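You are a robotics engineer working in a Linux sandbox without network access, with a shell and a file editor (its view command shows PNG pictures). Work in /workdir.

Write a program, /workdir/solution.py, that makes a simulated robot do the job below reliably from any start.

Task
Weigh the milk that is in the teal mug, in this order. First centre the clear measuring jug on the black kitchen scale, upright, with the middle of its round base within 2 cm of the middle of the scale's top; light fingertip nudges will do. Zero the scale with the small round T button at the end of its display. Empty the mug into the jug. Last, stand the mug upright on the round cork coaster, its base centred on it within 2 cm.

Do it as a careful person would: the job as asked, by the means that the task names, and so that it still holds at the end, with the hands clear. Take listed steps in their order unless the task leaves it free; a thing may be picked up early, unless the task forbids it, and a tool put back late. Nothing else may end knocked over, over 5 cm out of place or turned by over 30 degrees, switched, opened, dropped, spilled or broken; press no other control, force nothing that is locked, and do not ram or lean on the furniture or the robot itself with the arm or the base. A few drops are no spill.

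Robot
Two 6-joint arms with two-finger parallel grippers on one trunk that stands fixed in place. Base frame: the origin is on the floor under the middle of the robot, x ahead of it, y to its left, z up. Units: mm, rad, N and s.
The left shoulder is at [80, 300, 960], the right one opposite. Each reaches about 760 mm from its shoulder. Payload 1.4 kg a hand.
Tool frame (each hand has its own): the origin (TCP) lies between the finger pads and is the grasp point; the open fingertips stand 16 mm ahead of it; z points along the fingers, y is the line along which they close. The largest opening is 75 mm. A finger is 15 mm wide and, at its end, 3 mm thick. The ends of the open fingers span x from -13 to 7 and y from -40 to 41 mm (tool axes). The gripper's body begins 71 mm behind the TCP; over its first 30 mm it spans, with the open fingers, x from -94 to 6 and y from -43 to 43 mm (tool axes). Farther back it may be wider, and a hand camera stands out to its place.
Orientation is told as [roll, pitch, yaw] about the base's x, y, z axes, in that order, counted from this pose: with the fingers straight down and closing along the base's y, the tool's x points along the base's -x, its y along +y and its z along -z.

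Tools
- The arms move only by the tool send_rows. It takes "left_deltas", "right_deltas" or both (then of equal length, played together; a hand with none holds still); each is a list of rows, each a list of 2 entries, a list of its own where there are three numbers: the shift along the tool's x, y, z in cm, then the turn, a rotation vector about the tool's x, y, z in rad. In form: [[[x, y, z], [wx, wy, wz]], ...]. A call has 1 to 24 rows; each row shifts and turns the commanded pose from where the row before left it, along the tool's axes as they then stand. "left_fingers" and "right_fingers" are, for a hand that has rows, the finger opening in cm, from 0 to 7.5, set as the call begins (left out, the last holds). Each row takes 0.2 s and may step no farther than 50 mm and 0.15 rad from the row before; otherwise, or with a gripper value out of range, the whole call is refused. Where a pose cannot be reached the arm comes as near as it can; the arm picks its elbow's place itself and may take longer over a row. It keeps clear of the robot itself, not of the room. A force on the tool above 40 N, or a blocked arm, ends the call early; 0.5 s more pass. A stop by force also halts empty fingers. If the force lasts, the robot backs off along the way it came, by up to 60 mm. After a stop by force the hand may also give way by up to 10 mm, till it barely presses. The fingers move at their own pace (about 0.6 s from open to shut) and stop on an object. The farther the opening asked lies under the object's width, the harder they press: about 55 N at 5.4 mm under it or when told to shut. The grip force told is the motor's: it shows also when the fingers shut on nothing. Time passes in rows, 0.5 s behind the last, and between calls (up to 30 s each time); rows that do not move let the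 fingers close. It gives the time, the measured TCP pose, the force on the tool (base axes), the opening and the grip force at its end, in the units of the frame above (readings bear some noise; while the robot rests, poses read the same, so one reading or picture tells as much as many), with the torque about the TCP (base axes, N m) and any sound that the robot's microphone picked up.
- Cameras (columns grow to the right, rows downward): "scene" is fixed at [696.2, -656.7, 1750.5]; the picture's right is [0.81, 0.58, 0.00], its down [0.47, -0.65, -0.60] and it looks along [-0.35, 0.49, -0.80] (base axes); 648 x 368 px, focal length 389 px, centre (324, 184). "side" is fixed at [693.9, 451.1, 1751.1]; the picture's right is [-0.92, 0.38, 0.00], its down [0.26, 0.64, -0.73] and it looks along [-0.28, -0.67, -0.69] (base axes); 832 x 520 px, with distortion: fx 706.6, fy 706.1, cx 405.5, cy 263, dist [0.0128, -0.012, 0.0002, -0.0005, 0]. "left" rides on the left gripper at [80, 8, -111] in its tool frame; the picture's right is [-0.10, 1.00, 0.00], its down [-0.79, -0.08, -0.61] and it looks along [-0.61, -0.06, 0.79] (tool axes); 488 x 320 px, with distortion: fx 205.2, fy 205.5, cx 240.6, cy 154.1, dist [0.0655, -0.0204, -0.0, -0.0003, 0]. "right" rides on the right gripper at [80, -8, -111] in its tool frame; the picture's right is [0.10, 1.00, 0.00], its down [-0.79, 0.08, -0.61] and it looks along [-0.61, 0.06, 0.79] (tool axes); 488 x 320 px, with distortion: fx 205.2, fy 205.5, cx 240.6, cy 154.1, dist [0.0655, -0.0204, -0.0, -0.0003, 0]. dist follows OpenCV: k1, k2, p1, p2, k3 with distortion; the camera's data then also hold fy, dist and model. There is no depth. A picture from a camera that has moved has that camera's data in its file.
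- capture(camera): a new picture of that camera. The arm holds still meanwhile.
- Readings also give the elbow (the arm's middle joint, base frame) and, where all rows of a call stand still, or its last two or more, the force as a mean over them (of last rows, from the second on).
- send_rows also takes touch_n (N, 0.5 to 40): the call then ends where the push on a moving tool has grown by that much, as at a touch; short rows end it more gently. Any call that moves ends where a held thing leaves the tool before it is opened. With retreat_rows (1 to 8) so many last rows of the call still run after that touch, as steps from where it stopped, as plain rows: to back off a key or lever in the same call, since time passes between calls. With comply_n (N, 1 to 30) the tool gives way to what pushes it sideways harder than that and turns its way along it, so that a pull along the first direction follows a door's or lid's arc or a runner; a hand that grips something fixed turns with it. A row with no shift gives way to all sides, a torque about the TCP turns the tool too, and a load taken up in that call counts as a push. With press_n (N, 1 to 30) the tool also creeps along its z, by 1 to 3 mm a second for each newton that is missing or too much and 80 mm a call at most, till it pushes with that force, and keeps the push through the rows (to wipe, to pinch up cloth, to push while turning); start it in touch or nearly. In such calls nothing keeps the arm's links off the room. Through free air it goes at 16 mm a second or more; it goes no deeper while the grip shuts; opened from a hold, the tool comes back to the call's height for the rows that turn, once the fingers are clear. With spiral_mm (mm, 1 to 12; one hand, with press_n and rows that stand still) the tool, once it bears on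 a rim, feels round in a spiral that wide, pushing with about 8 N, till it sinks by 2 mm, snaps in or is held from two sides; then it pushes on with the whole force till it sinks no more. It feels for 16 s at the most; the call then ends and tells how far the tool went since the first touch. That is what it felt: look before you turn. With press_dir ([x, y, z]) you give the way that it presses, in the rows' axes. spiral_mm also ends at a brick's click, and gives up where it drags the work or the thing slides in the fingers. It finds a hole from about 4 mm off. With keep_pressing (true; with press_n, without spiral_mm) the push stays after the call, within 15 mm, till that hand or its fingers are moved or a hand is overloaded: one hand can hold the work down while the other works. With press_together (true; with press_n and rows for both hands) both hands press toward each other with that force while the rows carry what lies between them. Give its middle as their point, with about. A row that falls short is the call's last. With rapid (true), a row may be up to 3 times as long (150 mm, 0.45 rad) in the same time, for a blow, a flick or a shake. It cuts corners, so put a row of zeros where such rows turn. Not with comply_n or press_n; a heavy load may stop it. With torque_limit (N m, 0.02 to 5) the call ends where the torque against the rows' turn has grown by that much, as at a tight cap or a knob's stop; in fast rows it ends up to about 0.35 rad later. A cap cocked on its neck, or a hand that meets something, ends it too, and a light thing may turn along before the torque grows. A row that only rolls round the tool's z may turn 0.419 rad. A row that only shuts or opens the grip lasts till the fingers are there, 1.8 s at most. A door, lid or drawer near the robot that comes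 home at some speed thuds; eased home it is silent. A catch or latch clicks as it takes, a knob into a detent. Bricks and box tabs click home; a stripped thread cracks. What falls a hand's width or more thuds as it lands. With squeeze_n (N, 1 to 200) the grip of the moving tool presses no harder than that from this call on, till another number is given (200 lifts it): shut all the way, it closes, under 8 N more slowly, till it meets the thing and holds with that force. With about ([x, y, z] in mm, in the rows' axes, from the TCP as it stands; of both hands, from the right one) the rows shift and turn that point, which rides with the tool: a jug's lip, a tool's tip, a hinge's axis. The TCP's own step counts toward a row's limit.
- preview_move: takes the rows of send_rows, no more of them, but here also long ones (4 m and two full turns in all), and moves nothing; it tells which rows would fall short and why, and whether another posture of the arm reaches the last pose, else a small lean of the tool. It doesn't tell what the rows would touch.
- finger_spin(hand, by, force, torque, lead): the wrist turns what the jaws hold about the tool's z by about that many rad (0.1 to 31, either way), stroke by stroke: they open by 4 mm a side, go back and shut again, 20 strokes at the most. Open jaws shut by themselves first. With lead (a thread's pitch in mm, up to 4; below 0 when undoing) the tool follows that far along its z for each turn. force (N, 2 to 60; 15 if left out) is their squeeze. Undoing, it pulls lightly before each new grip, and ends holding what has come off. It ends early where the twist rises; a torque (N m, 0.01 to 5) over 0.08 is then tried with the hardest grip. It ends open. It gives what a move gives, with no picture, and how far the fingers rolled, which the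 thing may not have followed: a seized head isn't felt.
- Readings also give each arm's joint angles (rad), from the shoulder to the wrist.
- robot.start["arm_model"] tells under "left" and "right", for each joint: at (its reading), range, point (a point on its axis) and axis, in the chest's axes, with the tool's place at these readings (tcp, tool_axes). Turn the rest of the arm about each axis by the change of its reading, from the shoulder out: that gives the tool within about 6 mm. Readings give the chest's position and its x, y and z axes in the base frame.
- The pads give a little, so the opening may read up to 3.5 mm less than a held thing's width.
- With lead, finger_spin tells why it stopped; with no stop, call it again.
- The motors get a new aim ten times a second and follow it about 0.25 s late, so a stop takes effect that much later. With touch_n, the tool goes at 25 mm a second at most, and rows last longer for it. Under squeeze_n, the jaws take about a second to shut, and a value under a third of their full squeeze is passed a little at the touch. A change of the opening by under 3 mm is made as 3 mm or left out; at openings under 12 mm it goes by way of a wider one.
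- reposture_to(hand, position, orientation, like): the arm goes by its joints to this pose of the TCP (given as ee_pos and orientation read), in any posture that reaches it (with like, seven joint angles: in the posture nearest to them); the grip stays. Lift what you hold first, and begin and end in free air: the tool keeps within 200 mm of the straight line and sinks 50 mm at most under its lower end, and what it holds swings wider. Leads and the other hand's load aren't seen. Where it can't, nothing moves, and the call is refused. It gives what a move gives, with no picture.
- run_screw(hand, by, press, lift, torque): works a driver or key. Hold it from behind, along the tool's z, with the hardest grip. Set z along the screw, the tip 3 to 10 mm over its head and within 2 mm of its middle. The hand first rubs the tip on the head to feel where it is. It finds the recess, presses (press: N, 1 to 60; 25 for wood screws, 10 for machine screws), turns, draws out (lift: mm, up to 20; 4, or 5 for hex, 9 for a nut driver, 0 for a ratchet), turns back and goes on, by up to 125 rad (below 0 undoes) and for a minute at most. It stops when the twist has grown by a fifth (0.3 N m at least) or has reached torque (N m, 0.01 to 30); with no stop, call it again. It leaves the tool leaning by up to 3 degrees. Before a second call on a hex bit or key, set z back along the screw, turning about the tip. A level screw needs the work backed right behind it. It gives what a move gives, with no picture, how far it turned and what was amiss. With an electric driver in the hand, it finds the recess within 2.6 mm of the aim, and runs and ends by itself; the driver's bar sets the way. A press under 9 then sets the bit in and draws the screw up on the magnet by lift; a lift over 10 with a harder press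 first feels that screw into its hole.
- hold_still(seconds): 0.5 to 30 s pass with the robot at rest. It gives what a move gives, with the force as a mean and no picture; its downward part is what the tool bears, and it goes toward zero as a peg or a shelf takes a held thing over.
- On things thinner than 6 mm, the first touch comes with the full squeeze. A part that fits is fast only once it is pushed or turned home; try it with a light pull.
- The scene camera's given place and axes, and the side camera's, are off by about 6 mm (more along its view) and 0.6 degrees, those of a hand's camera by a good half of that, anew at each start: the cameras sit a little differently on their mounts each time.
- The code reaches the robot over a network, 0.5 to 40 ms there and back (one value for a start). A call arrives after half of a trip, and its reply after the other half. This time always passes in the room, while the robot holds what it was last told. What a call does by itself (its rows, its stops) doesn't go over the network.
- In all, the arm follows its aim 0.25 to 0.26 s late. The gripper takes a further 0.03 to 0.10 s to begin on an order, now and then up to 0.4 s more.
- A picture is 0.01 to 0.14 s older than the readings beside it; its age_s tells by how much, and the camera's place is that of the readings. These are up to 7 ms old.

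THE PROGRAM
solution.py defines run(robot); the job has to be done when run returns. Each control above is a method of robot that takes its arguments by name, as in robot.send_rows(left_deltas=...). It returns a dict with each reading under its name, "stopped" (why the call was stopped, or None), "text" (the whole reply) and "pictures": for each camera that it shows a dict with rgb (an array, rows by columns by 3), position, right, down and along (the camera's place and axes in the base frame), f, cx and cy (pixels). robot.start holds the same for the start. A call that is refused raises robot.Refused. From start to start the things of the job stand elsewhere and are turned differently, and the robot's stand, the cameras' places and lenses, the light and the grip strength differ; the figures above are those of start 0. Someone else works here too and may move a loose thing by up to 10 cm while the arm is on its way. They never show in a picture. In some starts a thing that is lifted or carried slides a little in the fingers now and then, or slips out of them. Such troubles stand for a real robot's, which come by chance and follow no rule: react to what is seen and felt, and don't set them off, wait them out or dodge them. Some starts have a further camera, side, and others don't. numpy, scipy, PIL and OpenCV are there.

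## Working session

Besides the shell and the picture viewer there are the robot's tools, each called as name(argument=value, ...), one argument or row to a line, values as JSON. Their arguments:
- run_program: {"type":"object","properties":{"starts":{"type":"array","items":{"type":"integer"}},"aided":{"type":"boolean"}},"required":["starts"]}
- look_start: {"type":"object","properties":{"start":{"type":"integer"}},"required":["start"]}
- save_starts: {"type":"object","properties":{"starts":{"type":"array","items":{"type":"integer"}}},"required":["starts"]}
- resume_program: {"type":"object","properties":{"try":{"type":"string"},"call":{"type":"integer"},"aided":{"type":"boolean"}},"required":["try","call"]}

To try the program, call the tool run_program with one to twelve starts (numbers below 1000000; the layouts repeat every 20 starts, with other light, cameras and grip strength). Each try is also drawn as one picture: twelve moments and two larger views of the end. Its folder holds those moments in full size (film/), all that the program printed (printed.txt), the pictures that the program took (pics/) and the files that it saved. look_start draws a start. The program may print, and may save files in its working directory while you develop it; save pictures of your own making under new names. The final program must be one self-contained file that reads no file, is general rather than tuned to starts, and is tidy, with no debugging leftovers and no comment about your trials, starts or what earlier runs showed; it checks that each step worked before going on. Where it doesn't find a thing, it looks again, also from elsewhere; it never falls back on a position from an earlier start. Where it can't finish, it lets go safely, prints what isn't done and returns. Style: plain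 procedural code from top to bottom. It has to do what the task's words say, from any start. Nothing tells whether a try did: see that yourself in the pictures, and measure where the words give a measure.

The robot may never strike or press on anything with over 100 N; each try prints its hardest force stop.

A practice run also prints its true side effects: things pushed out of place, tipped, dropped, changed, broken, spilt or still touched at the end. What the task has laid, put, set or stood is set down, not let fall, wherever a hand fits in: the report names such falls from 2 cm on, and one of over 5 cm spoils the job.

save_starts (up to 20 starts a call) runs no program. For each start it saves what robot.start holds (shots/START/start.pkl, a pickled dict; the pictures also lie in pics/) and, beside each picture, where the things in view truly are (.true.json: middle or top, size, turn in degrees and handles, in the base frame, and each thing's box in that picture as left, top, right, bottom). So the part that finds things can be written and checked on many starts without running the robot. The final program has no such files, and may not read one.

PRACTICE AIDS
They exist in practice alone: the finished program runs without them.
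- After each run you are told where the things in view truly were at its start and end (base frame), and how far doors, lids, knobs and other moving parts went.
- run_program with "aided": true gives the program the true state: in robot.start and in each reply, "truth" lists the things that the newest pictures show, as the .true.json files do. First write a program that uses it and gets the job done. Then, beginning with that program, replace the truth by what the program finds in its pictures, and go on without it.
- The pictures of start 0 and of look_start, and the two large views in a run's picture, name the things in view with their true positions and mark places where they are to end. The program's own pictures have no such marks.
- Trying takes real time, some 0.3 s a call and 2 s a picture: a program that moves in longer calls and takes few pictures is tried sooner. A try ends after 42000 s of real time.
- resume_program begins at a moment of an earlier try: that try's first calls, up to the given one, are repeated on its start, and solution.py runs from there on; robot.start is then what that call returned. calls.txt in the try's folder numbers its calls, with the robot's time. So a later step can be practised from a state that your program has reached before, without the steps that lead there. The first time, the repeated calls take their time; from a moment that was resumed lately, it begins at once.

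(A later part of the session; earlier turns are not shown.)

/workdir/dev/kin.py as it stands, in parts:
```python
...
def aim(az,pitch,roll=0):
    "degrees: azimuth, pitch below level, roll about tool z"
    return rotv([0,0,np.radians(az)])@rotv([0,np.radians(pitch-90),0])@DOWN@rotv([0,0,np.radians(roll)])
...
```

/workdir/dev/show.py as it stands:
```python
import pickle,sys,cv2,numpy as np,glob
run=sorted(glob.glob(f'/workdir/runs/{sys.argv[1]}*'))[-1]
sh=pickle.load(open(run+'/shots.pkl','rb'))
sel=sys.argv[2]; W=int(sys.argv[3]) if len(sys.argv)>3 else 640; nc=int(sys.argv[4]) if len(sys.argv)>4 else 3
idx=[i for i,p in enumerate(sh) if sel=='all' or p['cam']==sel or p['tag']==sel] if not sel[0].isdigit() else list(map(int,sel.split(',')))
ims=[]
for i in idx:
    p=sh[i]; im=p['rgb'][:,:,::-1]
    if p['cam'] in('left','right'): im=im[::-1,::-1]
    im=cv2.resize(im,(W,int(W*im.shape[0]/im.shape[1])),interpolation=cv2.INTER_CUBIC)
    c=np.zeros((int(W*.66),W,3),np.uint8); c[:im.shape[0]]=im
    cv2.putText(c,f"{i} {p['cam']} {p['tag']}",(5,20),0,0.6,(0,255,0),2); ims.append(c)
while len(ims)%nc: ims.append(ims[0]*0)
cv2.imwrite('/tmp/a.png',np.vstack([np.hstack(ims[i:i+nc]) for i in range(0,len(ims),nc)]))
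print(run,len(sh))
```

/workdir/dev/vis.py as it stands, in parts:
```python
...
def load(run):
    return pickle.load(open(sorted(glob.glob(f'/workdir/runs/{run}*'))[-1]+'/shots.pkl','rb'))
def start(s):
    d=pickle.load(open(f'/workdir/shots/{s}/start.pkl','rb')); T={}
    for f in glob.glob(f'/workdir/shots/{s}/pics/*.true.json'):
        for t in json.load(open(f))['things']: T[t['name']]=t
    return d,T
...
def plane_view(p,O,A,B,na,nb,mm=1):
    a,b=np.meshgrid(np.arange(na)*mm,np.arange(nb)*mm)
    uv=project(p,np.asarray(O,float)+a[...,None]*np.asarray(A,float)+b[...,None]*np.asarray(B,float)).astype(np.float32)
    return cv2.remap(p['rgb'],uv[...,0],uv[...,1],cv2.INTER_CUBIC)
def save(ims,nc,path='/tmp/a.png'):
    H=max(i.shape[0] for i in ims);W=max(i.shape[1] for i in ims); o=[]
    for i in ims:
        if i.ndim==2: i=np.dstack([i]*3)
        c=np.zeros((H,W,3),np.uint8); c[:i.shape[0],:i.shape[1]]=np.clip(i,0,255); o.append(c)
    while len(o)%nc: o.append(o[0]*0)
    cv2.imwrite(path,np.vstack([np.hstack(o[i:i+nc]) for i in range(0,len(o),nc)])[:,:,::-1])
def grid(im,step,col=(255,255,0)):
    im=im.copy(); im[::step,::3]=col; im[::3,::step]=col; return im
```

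```bash
cd /workdir/dev
python3 - <<'E'
import re
s=open('lib.py').read()
s=s.replace("S={}\n","S={}\n_log=open('log.txt','a') if 'runs' in os.getcwd() else None\n_p=print\ndef print(*a): _p(*a,file=_log,flush=True)\n",1)
open('lib.py','w').write(s)
E
cat > t4.py <<'E'
from vis import *
import sys
tags=sys.argv[1].split(','); ims=[]
for s in sys.argv[2].split(','):
    sh=pickle.load(open(f'/workdir/runs/006_start{s}/shots.pkl','rb'))
    for t in tags:
        p=[q for q in sh if q['tag']==t][0]; im=p['rgb'][::-1,::-1].copy(); cv2.putText(im,s+' '+t,(5,20),0,0.6,(0,255,0),2); ims.append(im)
save(ims,4)
E
python3 t4.py L1,L2,R2,R3 0,3,6,8,15
```

```text
(no output)
```

View /tmp/a.png

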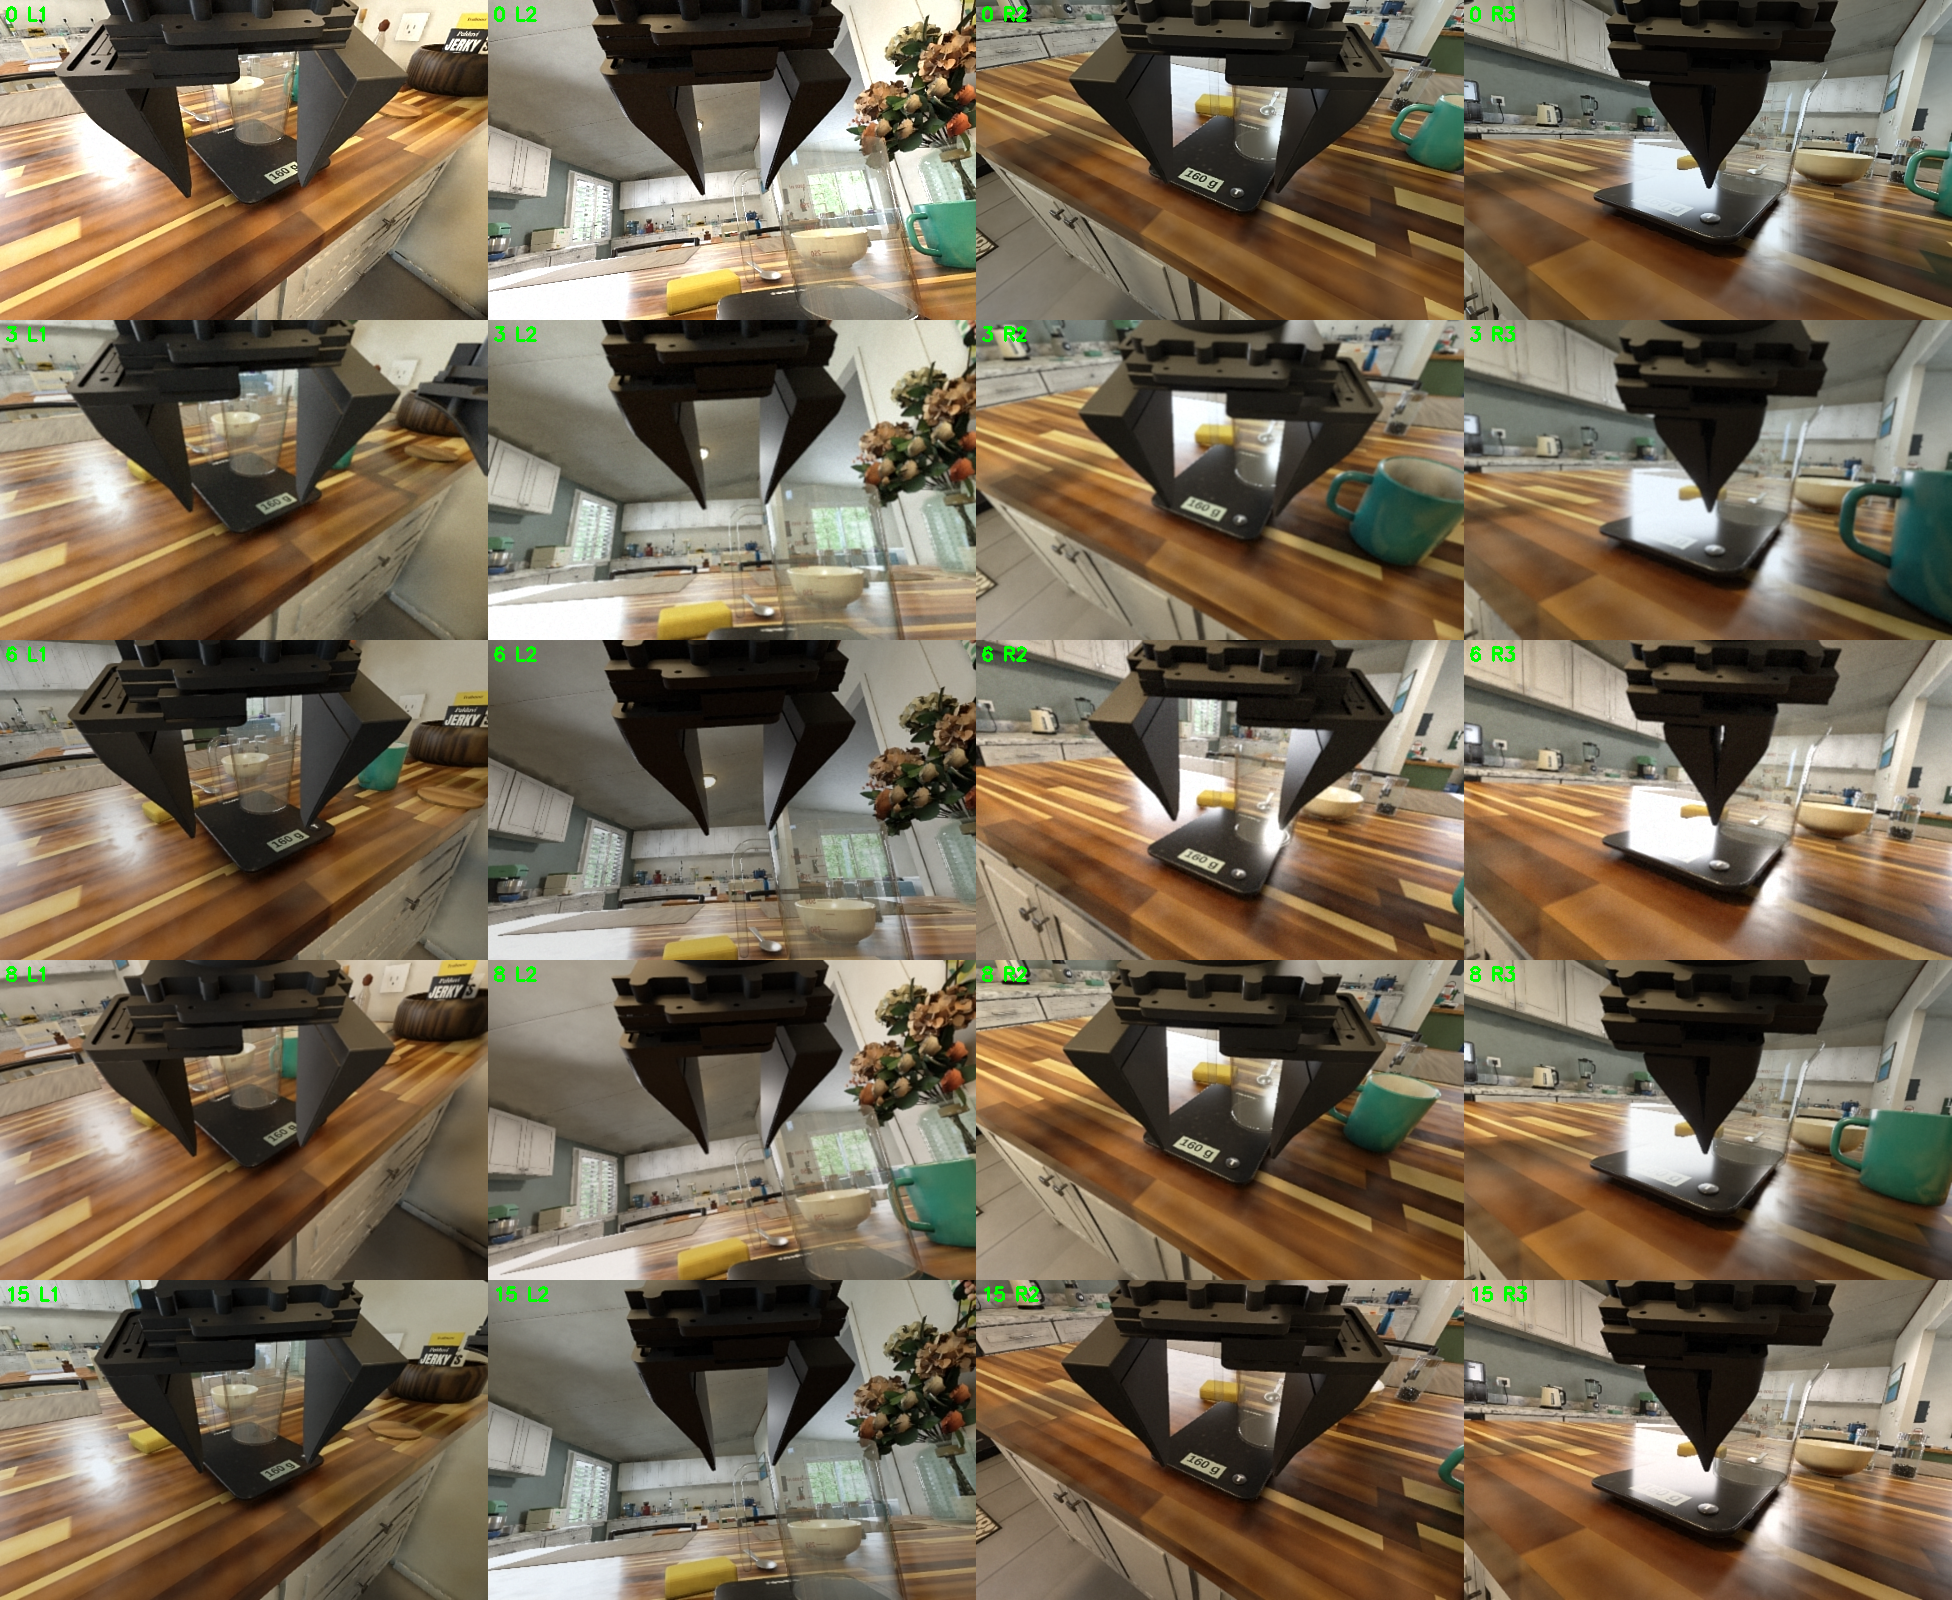

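```bash
cd /workdir/dev; cat > t5.py <<'E'
from vis import *
ims=[]
for s in (19,6):
    d,T=start(s); c=np.array(T['kitchen scale']['centre'])
    ims.append(grid(plane_view(d['pictures']['side'],c+[130,110,9],[0,-1,0],[-1,0,0],550,650,0.4),50))
sh=pickle.load(open('/workdir/runs/006_start8/shots.pkl','rb'))
p=[q for q in sh if q['tag']=='R3'][0]; a=cv2.resize(p['rgb'][::-1,::-1][150:270,115:345],None,fx=3.5,fy=3.5,interpolation=cv2.INTER_CUBIC)
p=[q for q in sh if q['tag']=='L1'][0]; b=cv2.resize(p['rgb'][::-1,::-1][90:215,150:380],None,fx=3.5,fy=3.5,interpolation=cv2.INTER_CUBIC)
top=np.zeros((860,1905,3),np.uint8); top[:650,:550]=ims[0]; top[:650,550:1100]=ims[1]; top[:420,1100:]=a; top[422:422+438,1100:]=b
low=[]
for s,t in ((8,'L2'),(8,'L3'),(0,'L3')):
    p=[q for q in pickle.load(open(f'/workdir/runs/006_start{s}/shots.pkl','rb')) if q['tag']==t][0]; c=np.array(p['truth']['kitchen scale']['centre'])
    low.append(grid(plane_view(p,c+[38,90,181],[0,-1,0],[0,0,-1],635,560,1/3),60))
save([np.vstack([(255*(top/255.)**.7),np.hstack(low)])],1)
E
python3 t5.py
```

```text
(no output)
```

View /tmp/a.png

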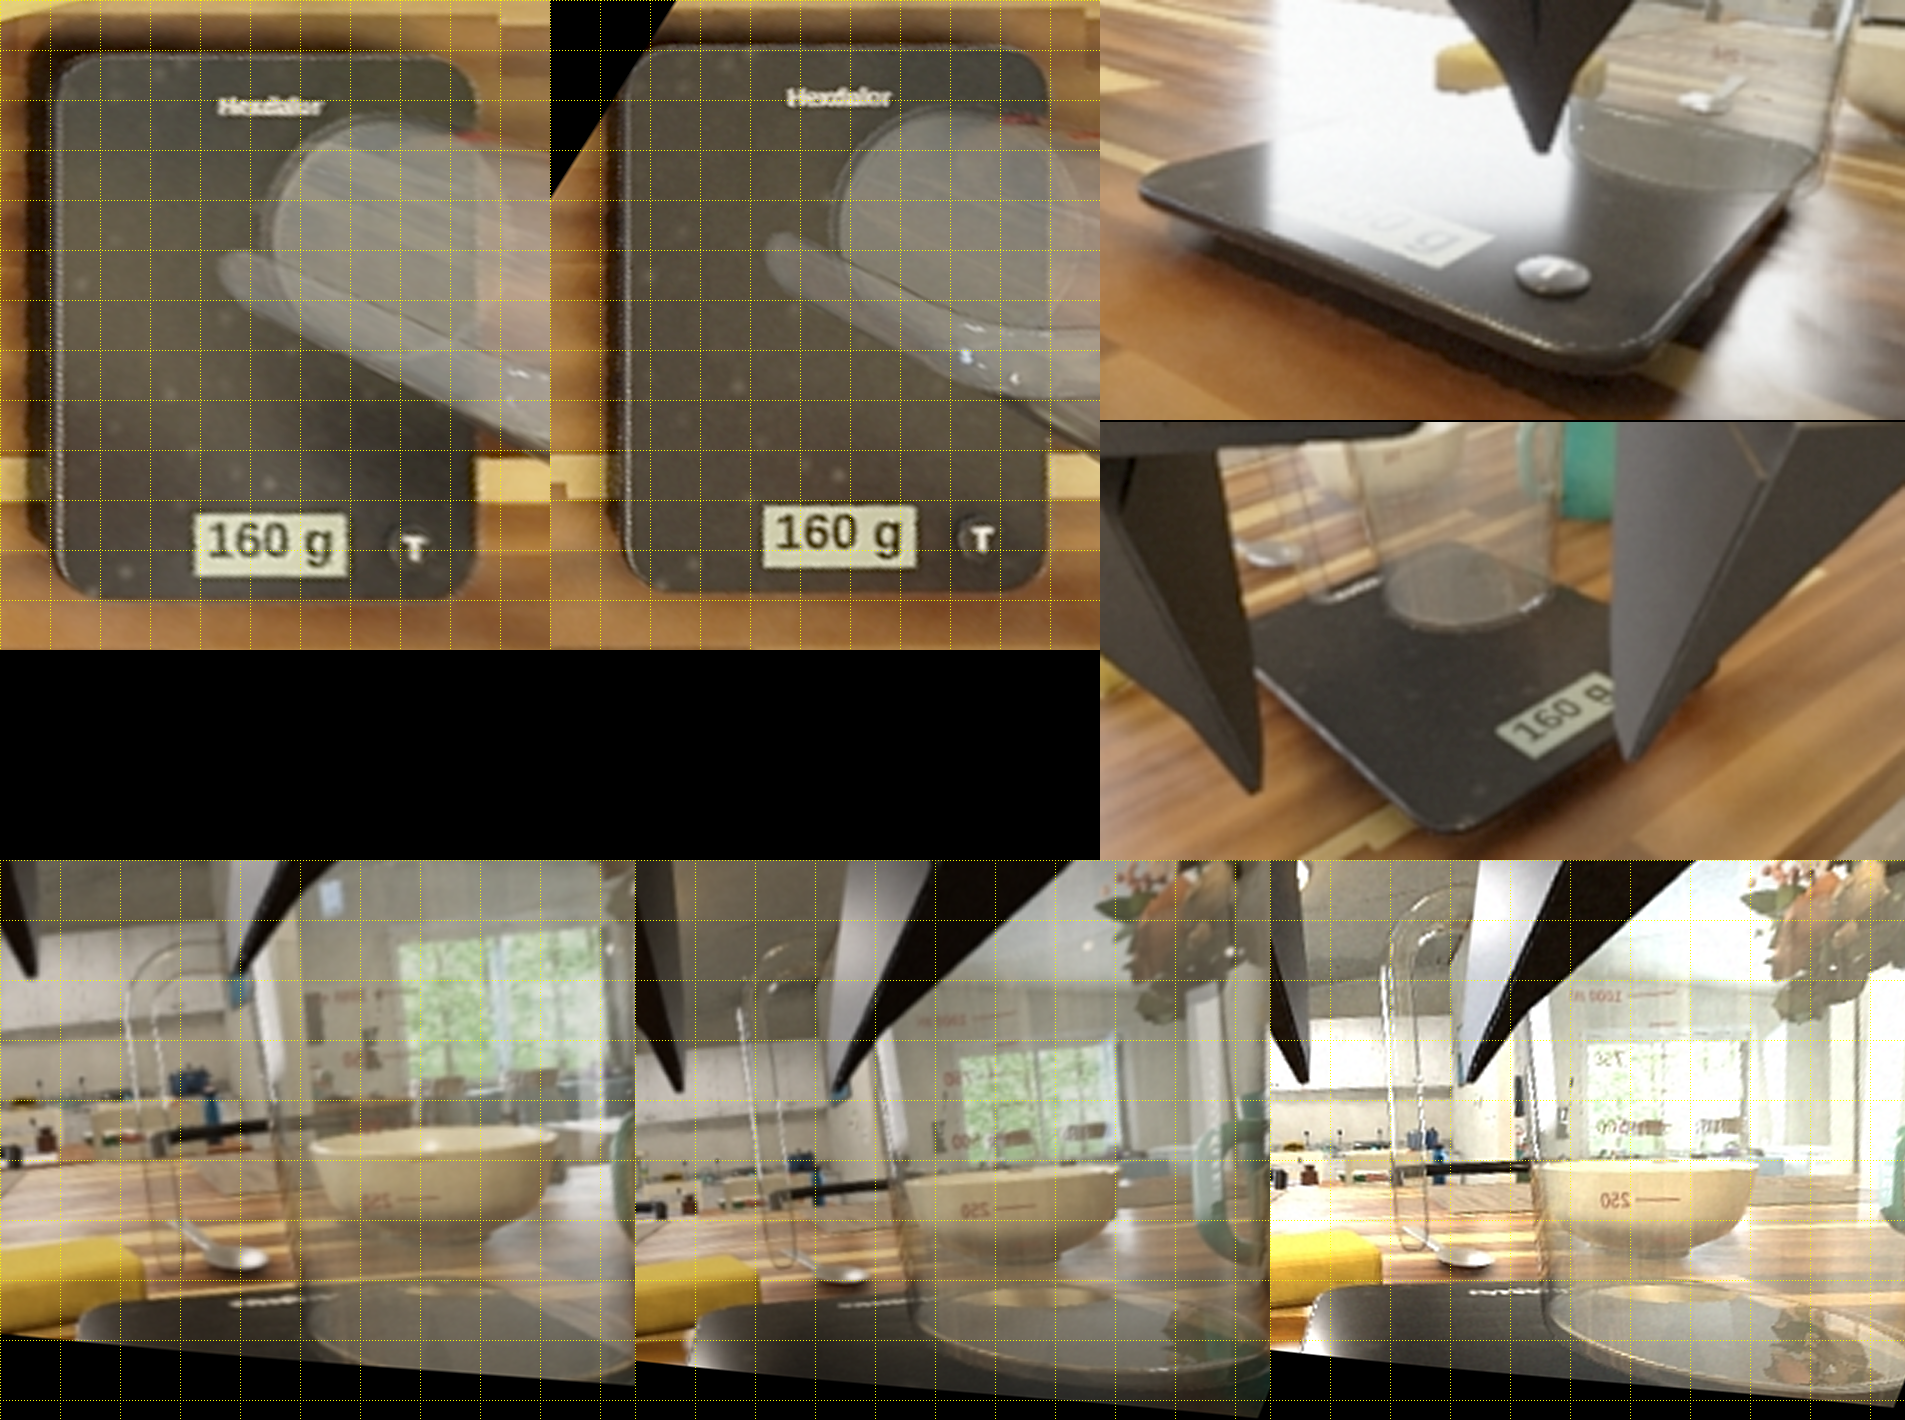

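```bash
cd /workdir; ls; ls dev runs; cat dev/kin.py dev/lib.py dev/vis.py; cat solution.py
```

```text
crop.py
dev
mont.py
pics
runs
shots
solution.py
start0
tab.py
dev:
__pycache__
kin.py
lib.py
show.py
t1.py
t2.py
t3.py
t4.py
t5.py
vis.py

runs:
003_start0
004_start14
005_start14
006_start0
006_start1
006_start10
006_start11
006_start15
006_start19
006_start2
006_start3
006_start5
006_start6
006_start7
006_start8
import numpy as np
from scipy.spatial.transform import Rotation as Rot
DOWN=np.diag([-1.,1.,-1.])
J=[0,1,3,4,5,6]
def rotv(v):
    return Rot.from_rotvec(np.asarray(v,float)).as_matrix()
def logr(R): return Rot.from_matrix(R).as_rotvec()
def rpy2R(o): return Rot.from_euler('xyz',o).as_matrix()@DOWN
def R2rpy(R): return Rot.from_matrix(R@DOWN).as_euler('xyz')
def aim(az,pitch,roll=0):
    "degrees: azimuth, pitch below level, roll about tool z"
    return rotv([0,0,np.radians(az)])@rotv([0,np.radians(pitch-90),0])@DOWN@rotv([0,0,np.radians(roll)])
def axrot(a,t):
    K=np.array([[0,-a[2],a[1]],[a[2],0,-a[0]],[-a[1],a[0],0]])
    return np.eye(3)+np.sin(t)*K+(1-np.cos(t))*K@K
def model(start,hand):
    m=start['arm_model'][hand]; c=np.array(start['chest position'])
    ax=np.array(m['axis'],float)[J]; ax/=np.linalg.norm(ax,axis=1)[:,None]
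    U,_,V=np.linalg.svd(np.array(m['tool_axes']).T)
    return dict(at=np.array(m['at'])[J],lim=np.array(m['range'])[J],pt=np.array(m['point'])[J]+c,ax=ax,tcp=np.array(m['tcp'])+c,R=U@V)
def fk(m,q):
    R=np.eye(3);t=np.zeros(3);P=[];A=[]
    for i in range(6):
        p=R@m['pt'][i]+t;a=R@m['ax'][i];P.append(p);A.append(a)
        Q=axrot(a,q[i]-m['at'][i]); R=Q@R; t=Q@(t-p)+p
    return R@m['tcp']+t,R@m['R'],np.array(P),np.array(A)
def ik(m,p,R,q0=None,n=40):
    q=np.array(q0 if q0 is not None else [0,0.4,1.4,0.5,1.57,0],float)
    for _ in range(n):
        pp,RR,P,A=fk(m,q)
        e=np.r_[p-pp,200*logr(R@RR.T)]
        if np.linalg.norm(e)<0.3: break
        Jm=np.vstack([np.cross(A,pp-P).T,200*A.T])
        d=np.linalg.solve(Jm.T@Jm+25*np.eye(6),Jm.T@e)
        d*=min(1,0.4/np.abs(d).max())
        q=np.clip(q+d,m['lim'][:,0],m['lim'][:,1])
    return q,np.linalg.norm(e),np.minimum(q-m['lim'][:,0],m['lim'][:,1]-q).min()
import numpy as np, pickle, os
from kin import *
np.set_printoptions(precision=2,suppress=True,linewidth=170)
S={}
_log=open('log.txt','a') if 'runs' in os.getcwd() else None
_p=print
def print(*a): _p(*a,file=_log,flush=True)
def init(robot):
    S.clear(); S.update(robot=robot,last=dict(robot.start),cmd={},shots=[],truth={})
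    note(robot.start)
    for h in ('left','right'): S['cmd'][h]=pose(h)
    if 'arm_model' in robot.start: S['m']={h:model(robot.start,h) for h in ('left','right')}
def note(r):
    S['last'].update({k:v for k,v in r.items() if k!='pictures'})
    for t in r.get('truth') or []: S['truth'][t['name']]=t
    return r
def pose(h):
    return np.array(S['last'][h+'_ee_pos'],float),rpy2R(S['last'][h+'_orientation'])
def rows_to(h,way,step=25,turn=0.1):
    p,R=S['cmd'][h]; rows=[]; poses=[]
    for q,Q in way:
        q=np.asarray(q,float); w=logr(R.T@Q)
        n=max(1,int(np.ceil(max(np.linalg.norm(q-p)/step,np.linalg.norm(w)/turn))))
        d=(q-p)/n
        for i in range(n):
            rows.append([(R.T@d/10).tolist(),(w/n).tolist()]); p=p+d; R=R@rotv(w/n); poses.append((p,R))
    return rows,poses
def go(h,way,step=25,turn=0.1,fingers=None,tag='',**kw):
    rows,poses=rows_to(h,way,step,turn)
    for i in range(0,len(rows),24):
        a=dict(kw); a[h+'_deltas']=rows[i:i+24]
        if fingers is not None: a[h+'_fingers']=fingers/10
        r=note(S['robot'].send_rows(**a))
        S['cmd'][h]=poses[min(i+24,len(rows))-1]
        short=[k for k in r if 'out of reach' in k]
        if r['stopped'] or short:
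            print('STOP',tag,r['stopped'],[r[k] for k in short]); S['cmd'][h]=pose(h); break
    p,R=pose(h); q,Q=way[-1]
    print('%5.1f %s %-10s'%(r['clock'],h[0],tag),p,'err',p-q,'rot',np.degrees(logr(R@Q.T)),'F',r[h+'_contact_force'],'gap',r[h+'_finger_gap'],r[h+'_grip_force'],[(k,r[k]) for k in r if 'sound' in k or 'hear' in k])
    return r
def move(h,p,R,fix=0,**kw):
    r=go(h,[(p,R)],**kw)
    for i in range(fix):
        a,A=pose(h); c,C=S['cmd'][h]
        r=go(h,[(c+(p-a),R@A.T@C)],tag='fix')
    return r
def grip(h,mm,n=5,**kw):
    r=note(S['robot'].send_rows(**{h+'_deltas':[[[0,0,0],[0,0,0]]]*n,h+'_fingers':mm/10},**kw))
    print('grip',mm,pose(h)[0],r[h+'_finger_gap'],r[h+'_grip_force'],r[h+'_contact_force'],r['stopped'])
    return r
def shot(cam,tag=''):
    r=note(S['robot'].capture(camera=cam)); p=dict(r['pictures'][cam])
    p.update(tag=tag,cam=cam,read={k:v for k,v in S['last'].items() if k.startswith(('left_','right_','clock'))},truth=dict(S['truth']),cmd=dict(S['cmd']))
    S['shots'].append(p); pickle.dump(S['shots'],open('shots.pkl','wb'))
    return p
def tr(n):
    t=S['truth'][n]; return t
def mug_true():
    t=S['truth']['mug']; return np.array(t['handles'][0]),t
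def leave(h):
    p,R=pose(h); s=1 if h=='left' else -1
    if p[2]<1000: move(h,np.array([min(p[0],310),p[1],1020]),R,tag='up')
def first_ok(h,cands):
    for p,R in cands:
        q,e,mg=ik(S['m'][h],np.asarray(p,float),R)
        if e<1 and mg>0.08 and q[2]>0.4: return np.asarray(p,float),R
    print('none feasible'); return np.asarray(p,float),R
import numpy as np, cv2, pickle, glob, json
from kin import *
np.set_printoptions(precision=2,suppress=True,linewidth=170)
def load(run):
    return pickle.load(open(sorted(glob.glob(f'/workdir/runs/{run}*'))[-1]+'/shots.pkl','rb'))
def start(s):
    d=pickle.load(open(f'/workdir/shots/{s}/start.pkl','rb')); T={}
    for f in glob.glob(f'/workdir/shots/{s}/pics/*.true.json'):
        for t in json.load(open(f))['things']: T[t['name']]=t
    return d,T
def axes(p): return np.array([p['right'],p['down'],p['along']],float)
def project(p,X):
    c=(np.asarray(X,float)-p['position'])@axes(p).T
    z=np.maximum(c[...,2],1); x=c[...,0]/z; y=c[...,1]/z
    k=p.get('dist',np.zeros(5)); r=np.minimum(x*x+y*y,3); g=1+k[0]*r+k[1]*r*r+k[4]*r**3
    return np.stack([p['f']*(x*g+2*k[2]*x*y+k[3]*(r+2*x*x))+p['cx'],p.get('fy',p['f'])*(y*g+k[2]*(r+2*y*y)+2*k[3]*x*y)+p['cy']],-1)
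def rays(p,uv):
    K=np.array([[p['f'],0,p['cx']],[0,p.get('fy',p['f']),p['cy']],[0,0,1]])
    n=cv2.undistortPoints(np.asarray(uv,float).reshape(-1,1,2),K,np.array(p.get('dist',np.zeros(5)),float)).reshape(-1,2)
    return np.c_[n,np.ones(len(n))]@axes(p)
def plane_view(p,O,A,B,na,nb,mm=1):
    a,b=np.meshgrid(np.arange(na)*mm,np.arange(nb)*mm)
    uv=project(p,np.asarray(O,float)+a[...,None]*np.asarray(A,float)+b[...,None]*np.asarray(B,float)).astype(np.float32)
    return cv2.remap(p['rgb'],uv[...,0],uv[...,1],cv2.INTER_CUBIC)
def save(ims,nc,path='/tmp/a.png'):
    H=max(i.shape[0] for i in ims);W=max(i.shape[1] for i in ims); o=[]
    for i in ims:
        if i.ndim==2: i=np.dstack([i]*3)
        c=np.zeros((H,W,3),np.uint8); c[:i.shape[0],:i.shape[1]]=np.clip(i,0,255); o.append(c)
    while len(o)%nc: o.append(o[0]*0)
    cv2.imwrite(path,np.vstack([np.hstack(o[i:i+nc]) for i in range(0,len(o),nc)])[:,:,::-1])
def grid(im,step,col=(255,255,0)):
    im=im.copy(); im[::step,::3]=col; im[::3,::step]=col; return im
import sys; sys.path.insert(0,'/workdir/dev')
from lib import *
def run(robot):
    init(robot)
    leave('right'); leave('left')
    sc=np.array(tr('kitchen scale')['centre']); Hj=np.array(tr('measuring jug')['handles'][0]); B=np.array(tr('kitchen scale tare button')['handles'][0])
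    H,t=mug_true(); C=np.array(tr('coaster')['centre'])
    h='left'; home=pose(h)
    p,R=first_ok(h,[([sc[0]-170,sc[1]+110,1050],aim(-30,b)) for b in (70,65,60,55,50,45)])
    move(h,p,R,tag='L1',step=35,turn=.14); shot(h,'L1')
    R=aim(0,22); G=Hj+[0,0,5]
    move(h,G-R[:,2]*110,R,fingers=40,tag='L2'); shot(h,'L2')
    move(h,G-R[:,2]*45,R,tag='L3'); shot(h,'L3')
    go(h,[(G-R[:,2]*130,R),(np.array([300,250,1060.]),aim(0,65))],step=35,turn=.14,fingers=75,tag='back')
    h='right'
    p,R=first_ok(h,[([sc[0]-160,sc[1]-70,1045],aim(22,b)) for b in (75,70,65,60,55,50,45)])
    move(h,p,R,tag='R2',step=35,turn=.14); shot(h,'R2')
    R=aim(25,46)
    move(h,B-R[:,2]*16+[-15,-7,40],R,fingers=0,tag='R3'); shot(h,'R3')
    move(h,B-R[:,2]*16+[-60,-30,130],R,fingers=75,tag='up')
    p,R=first_ok(h,[([C[0]-80,C[1],1075],aim(0,b)) for b in (75,70,65,60,55,50,45,40,35,30)])
    move(h,p,R,tag='R6',step=35,turn=.14); shot(h,'R6')
    p,R=first_ok(h,[([H[0]-140,H[1]-30,1050],aim(0,b)) for b in (70,65,60,55,50,45,40)])
    go(h,[(p+[0,0,25],aim(0,45)),(p,R)],tag='R4',step=35,turn=.14); shot(h,'R4')
    R=aim(0,33)
    move(h,H-R[:,2]*50,R,fingers=30,tag='R5'); shot(h,'R5')
```

```bash
cd /workdir; cat dev/show.py dev/t3.py dev/t4.py; nproc; free -g
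```

```text
import pickle,sys,cv2,numpy as np,glob
run=sorted(glob.glob(f'/workdir/runs/{sys.argv[1]}*'))[-1]
sh=pickle.load(open(run+'/shots.pkl','rb'))
sel=sys.argv[2]; W=int(sys.argv[3]) if len(sys.argv)>3 else 640; nc=int(sys.argv[4]) if len(sys.argv)>4 else 3
idx=[i for i,p in enumerate(sh) if sel=='all' or p['cam']==sel or p['tag']==sel] if not sel[0].isdigit() else list(map(int,sel.split(',')))
ims=[]
for i in idx:
    p=sh[i]; im=p['rgb'][:,:,::-1]
    if p['cam'] in('left','right'): im=im[::-1,::-1]
    im=cv2.resize(im,(W,int(W*im.shape[0]/im.shape[1])),interpolation=cv2.INTER_CUBIC)
    c=np.zeros((int(W*.66),W,3),np.uint8); c[:im.shape[0]]=im
    cv2.putText(c,f"{i} {p['cam']} {p['tag']}",(5,20),0,0.6,(0,255,0),2); ims.append(c)
while len(ims)%nc: ims.append(ims[0]*0)
cv2.imwrite('/tmp/a.png',np.vstack([np.hstack(ims[i:i+nc]) for i in range(0,len(ims),nc)]))
print(run,len(sh))
import pickle,numpy as np
from kin import *
np.set_printoptions(precision=2,suppress=True,linewidth=160)
d=pickle.load(open('../shots/0/start.pkl','rb'))
m=model(d,'right')
# mug frame: x away from handle, z up, origin base centre
def path(jug,beta,tipz,yaw,phi,ths=(30,45,60,75,90,100,112)):
    Rg=aim(0,beta); tcp=np.array([-45,0,tipz])-16*Rg[:,2]
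    l=np.array([np.cos(np.radians(phi)),np.sin(np.radians(phi)),0]); lip=l*39+[0,0,95]
    Y=rotv([0,0,np.radians(yaw)]); ax=np.cross([0,0,1],l); q=None; out=[]
    for th in ths:
        Q=Y@rotv(ax*np.radians(th)); L=Y@l
        back=25; t=np.radians(th)
        hgt=20+max(0,min(95*np.cos(t),(60-back)/np.tan(t)))
        P=np.r_[jug,1083+hgt]-L*back
        q,e,mg=ik(m,P+Q@(tcp-lip),Q@Rg,q)
        if e>1: q=None
        out.append(mg if e<1 else -1)
    return out
for jug in ([650,0],[600,-50],[500,-50],[500,-150],[500,0]):
  for beta,tipz in ((25,50),(32,40),(38,27)):
    res=[]
    for yaw in range(-20,80,10):
        for phi in (60,75,90,105,120,-60,-75,-90,-105,-120):
            o=path(jug,beta,tipz,yaw,phi); res.append((min(o),yaw,phi,o))
    res.sort(reverse=True)
    print(jug,beta,[(round(float(r[0]),2),r[1],r[2]) for r in res[:6]],'phi90:',[(round(float(r[0]),2),r[1],r[2]) for r in res if abs(r[2])==90][:3])
from vis import *
import sys
tags=sys.argv[1].split(','); ims=[]
for s in sys.argv[2].split(','):
    sh=pickle.load(open(f'/workdir/runs/006_start{s}/shots.pkl','rb'))
    for t in tags:
        p=[q for q in sh if q['tag']==t][0]; im=p['rgb'][::-1,::-1].copy(); cv2.putText(im,s+' '+t,(5,20),0,0.6,(0,255,0),2); ims.append(im)
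save(ims,4)
2
               total        used        free      shared  buff/cache   available
Mem:               3           0           3           0           0           3
Swap:              0           0           0
```

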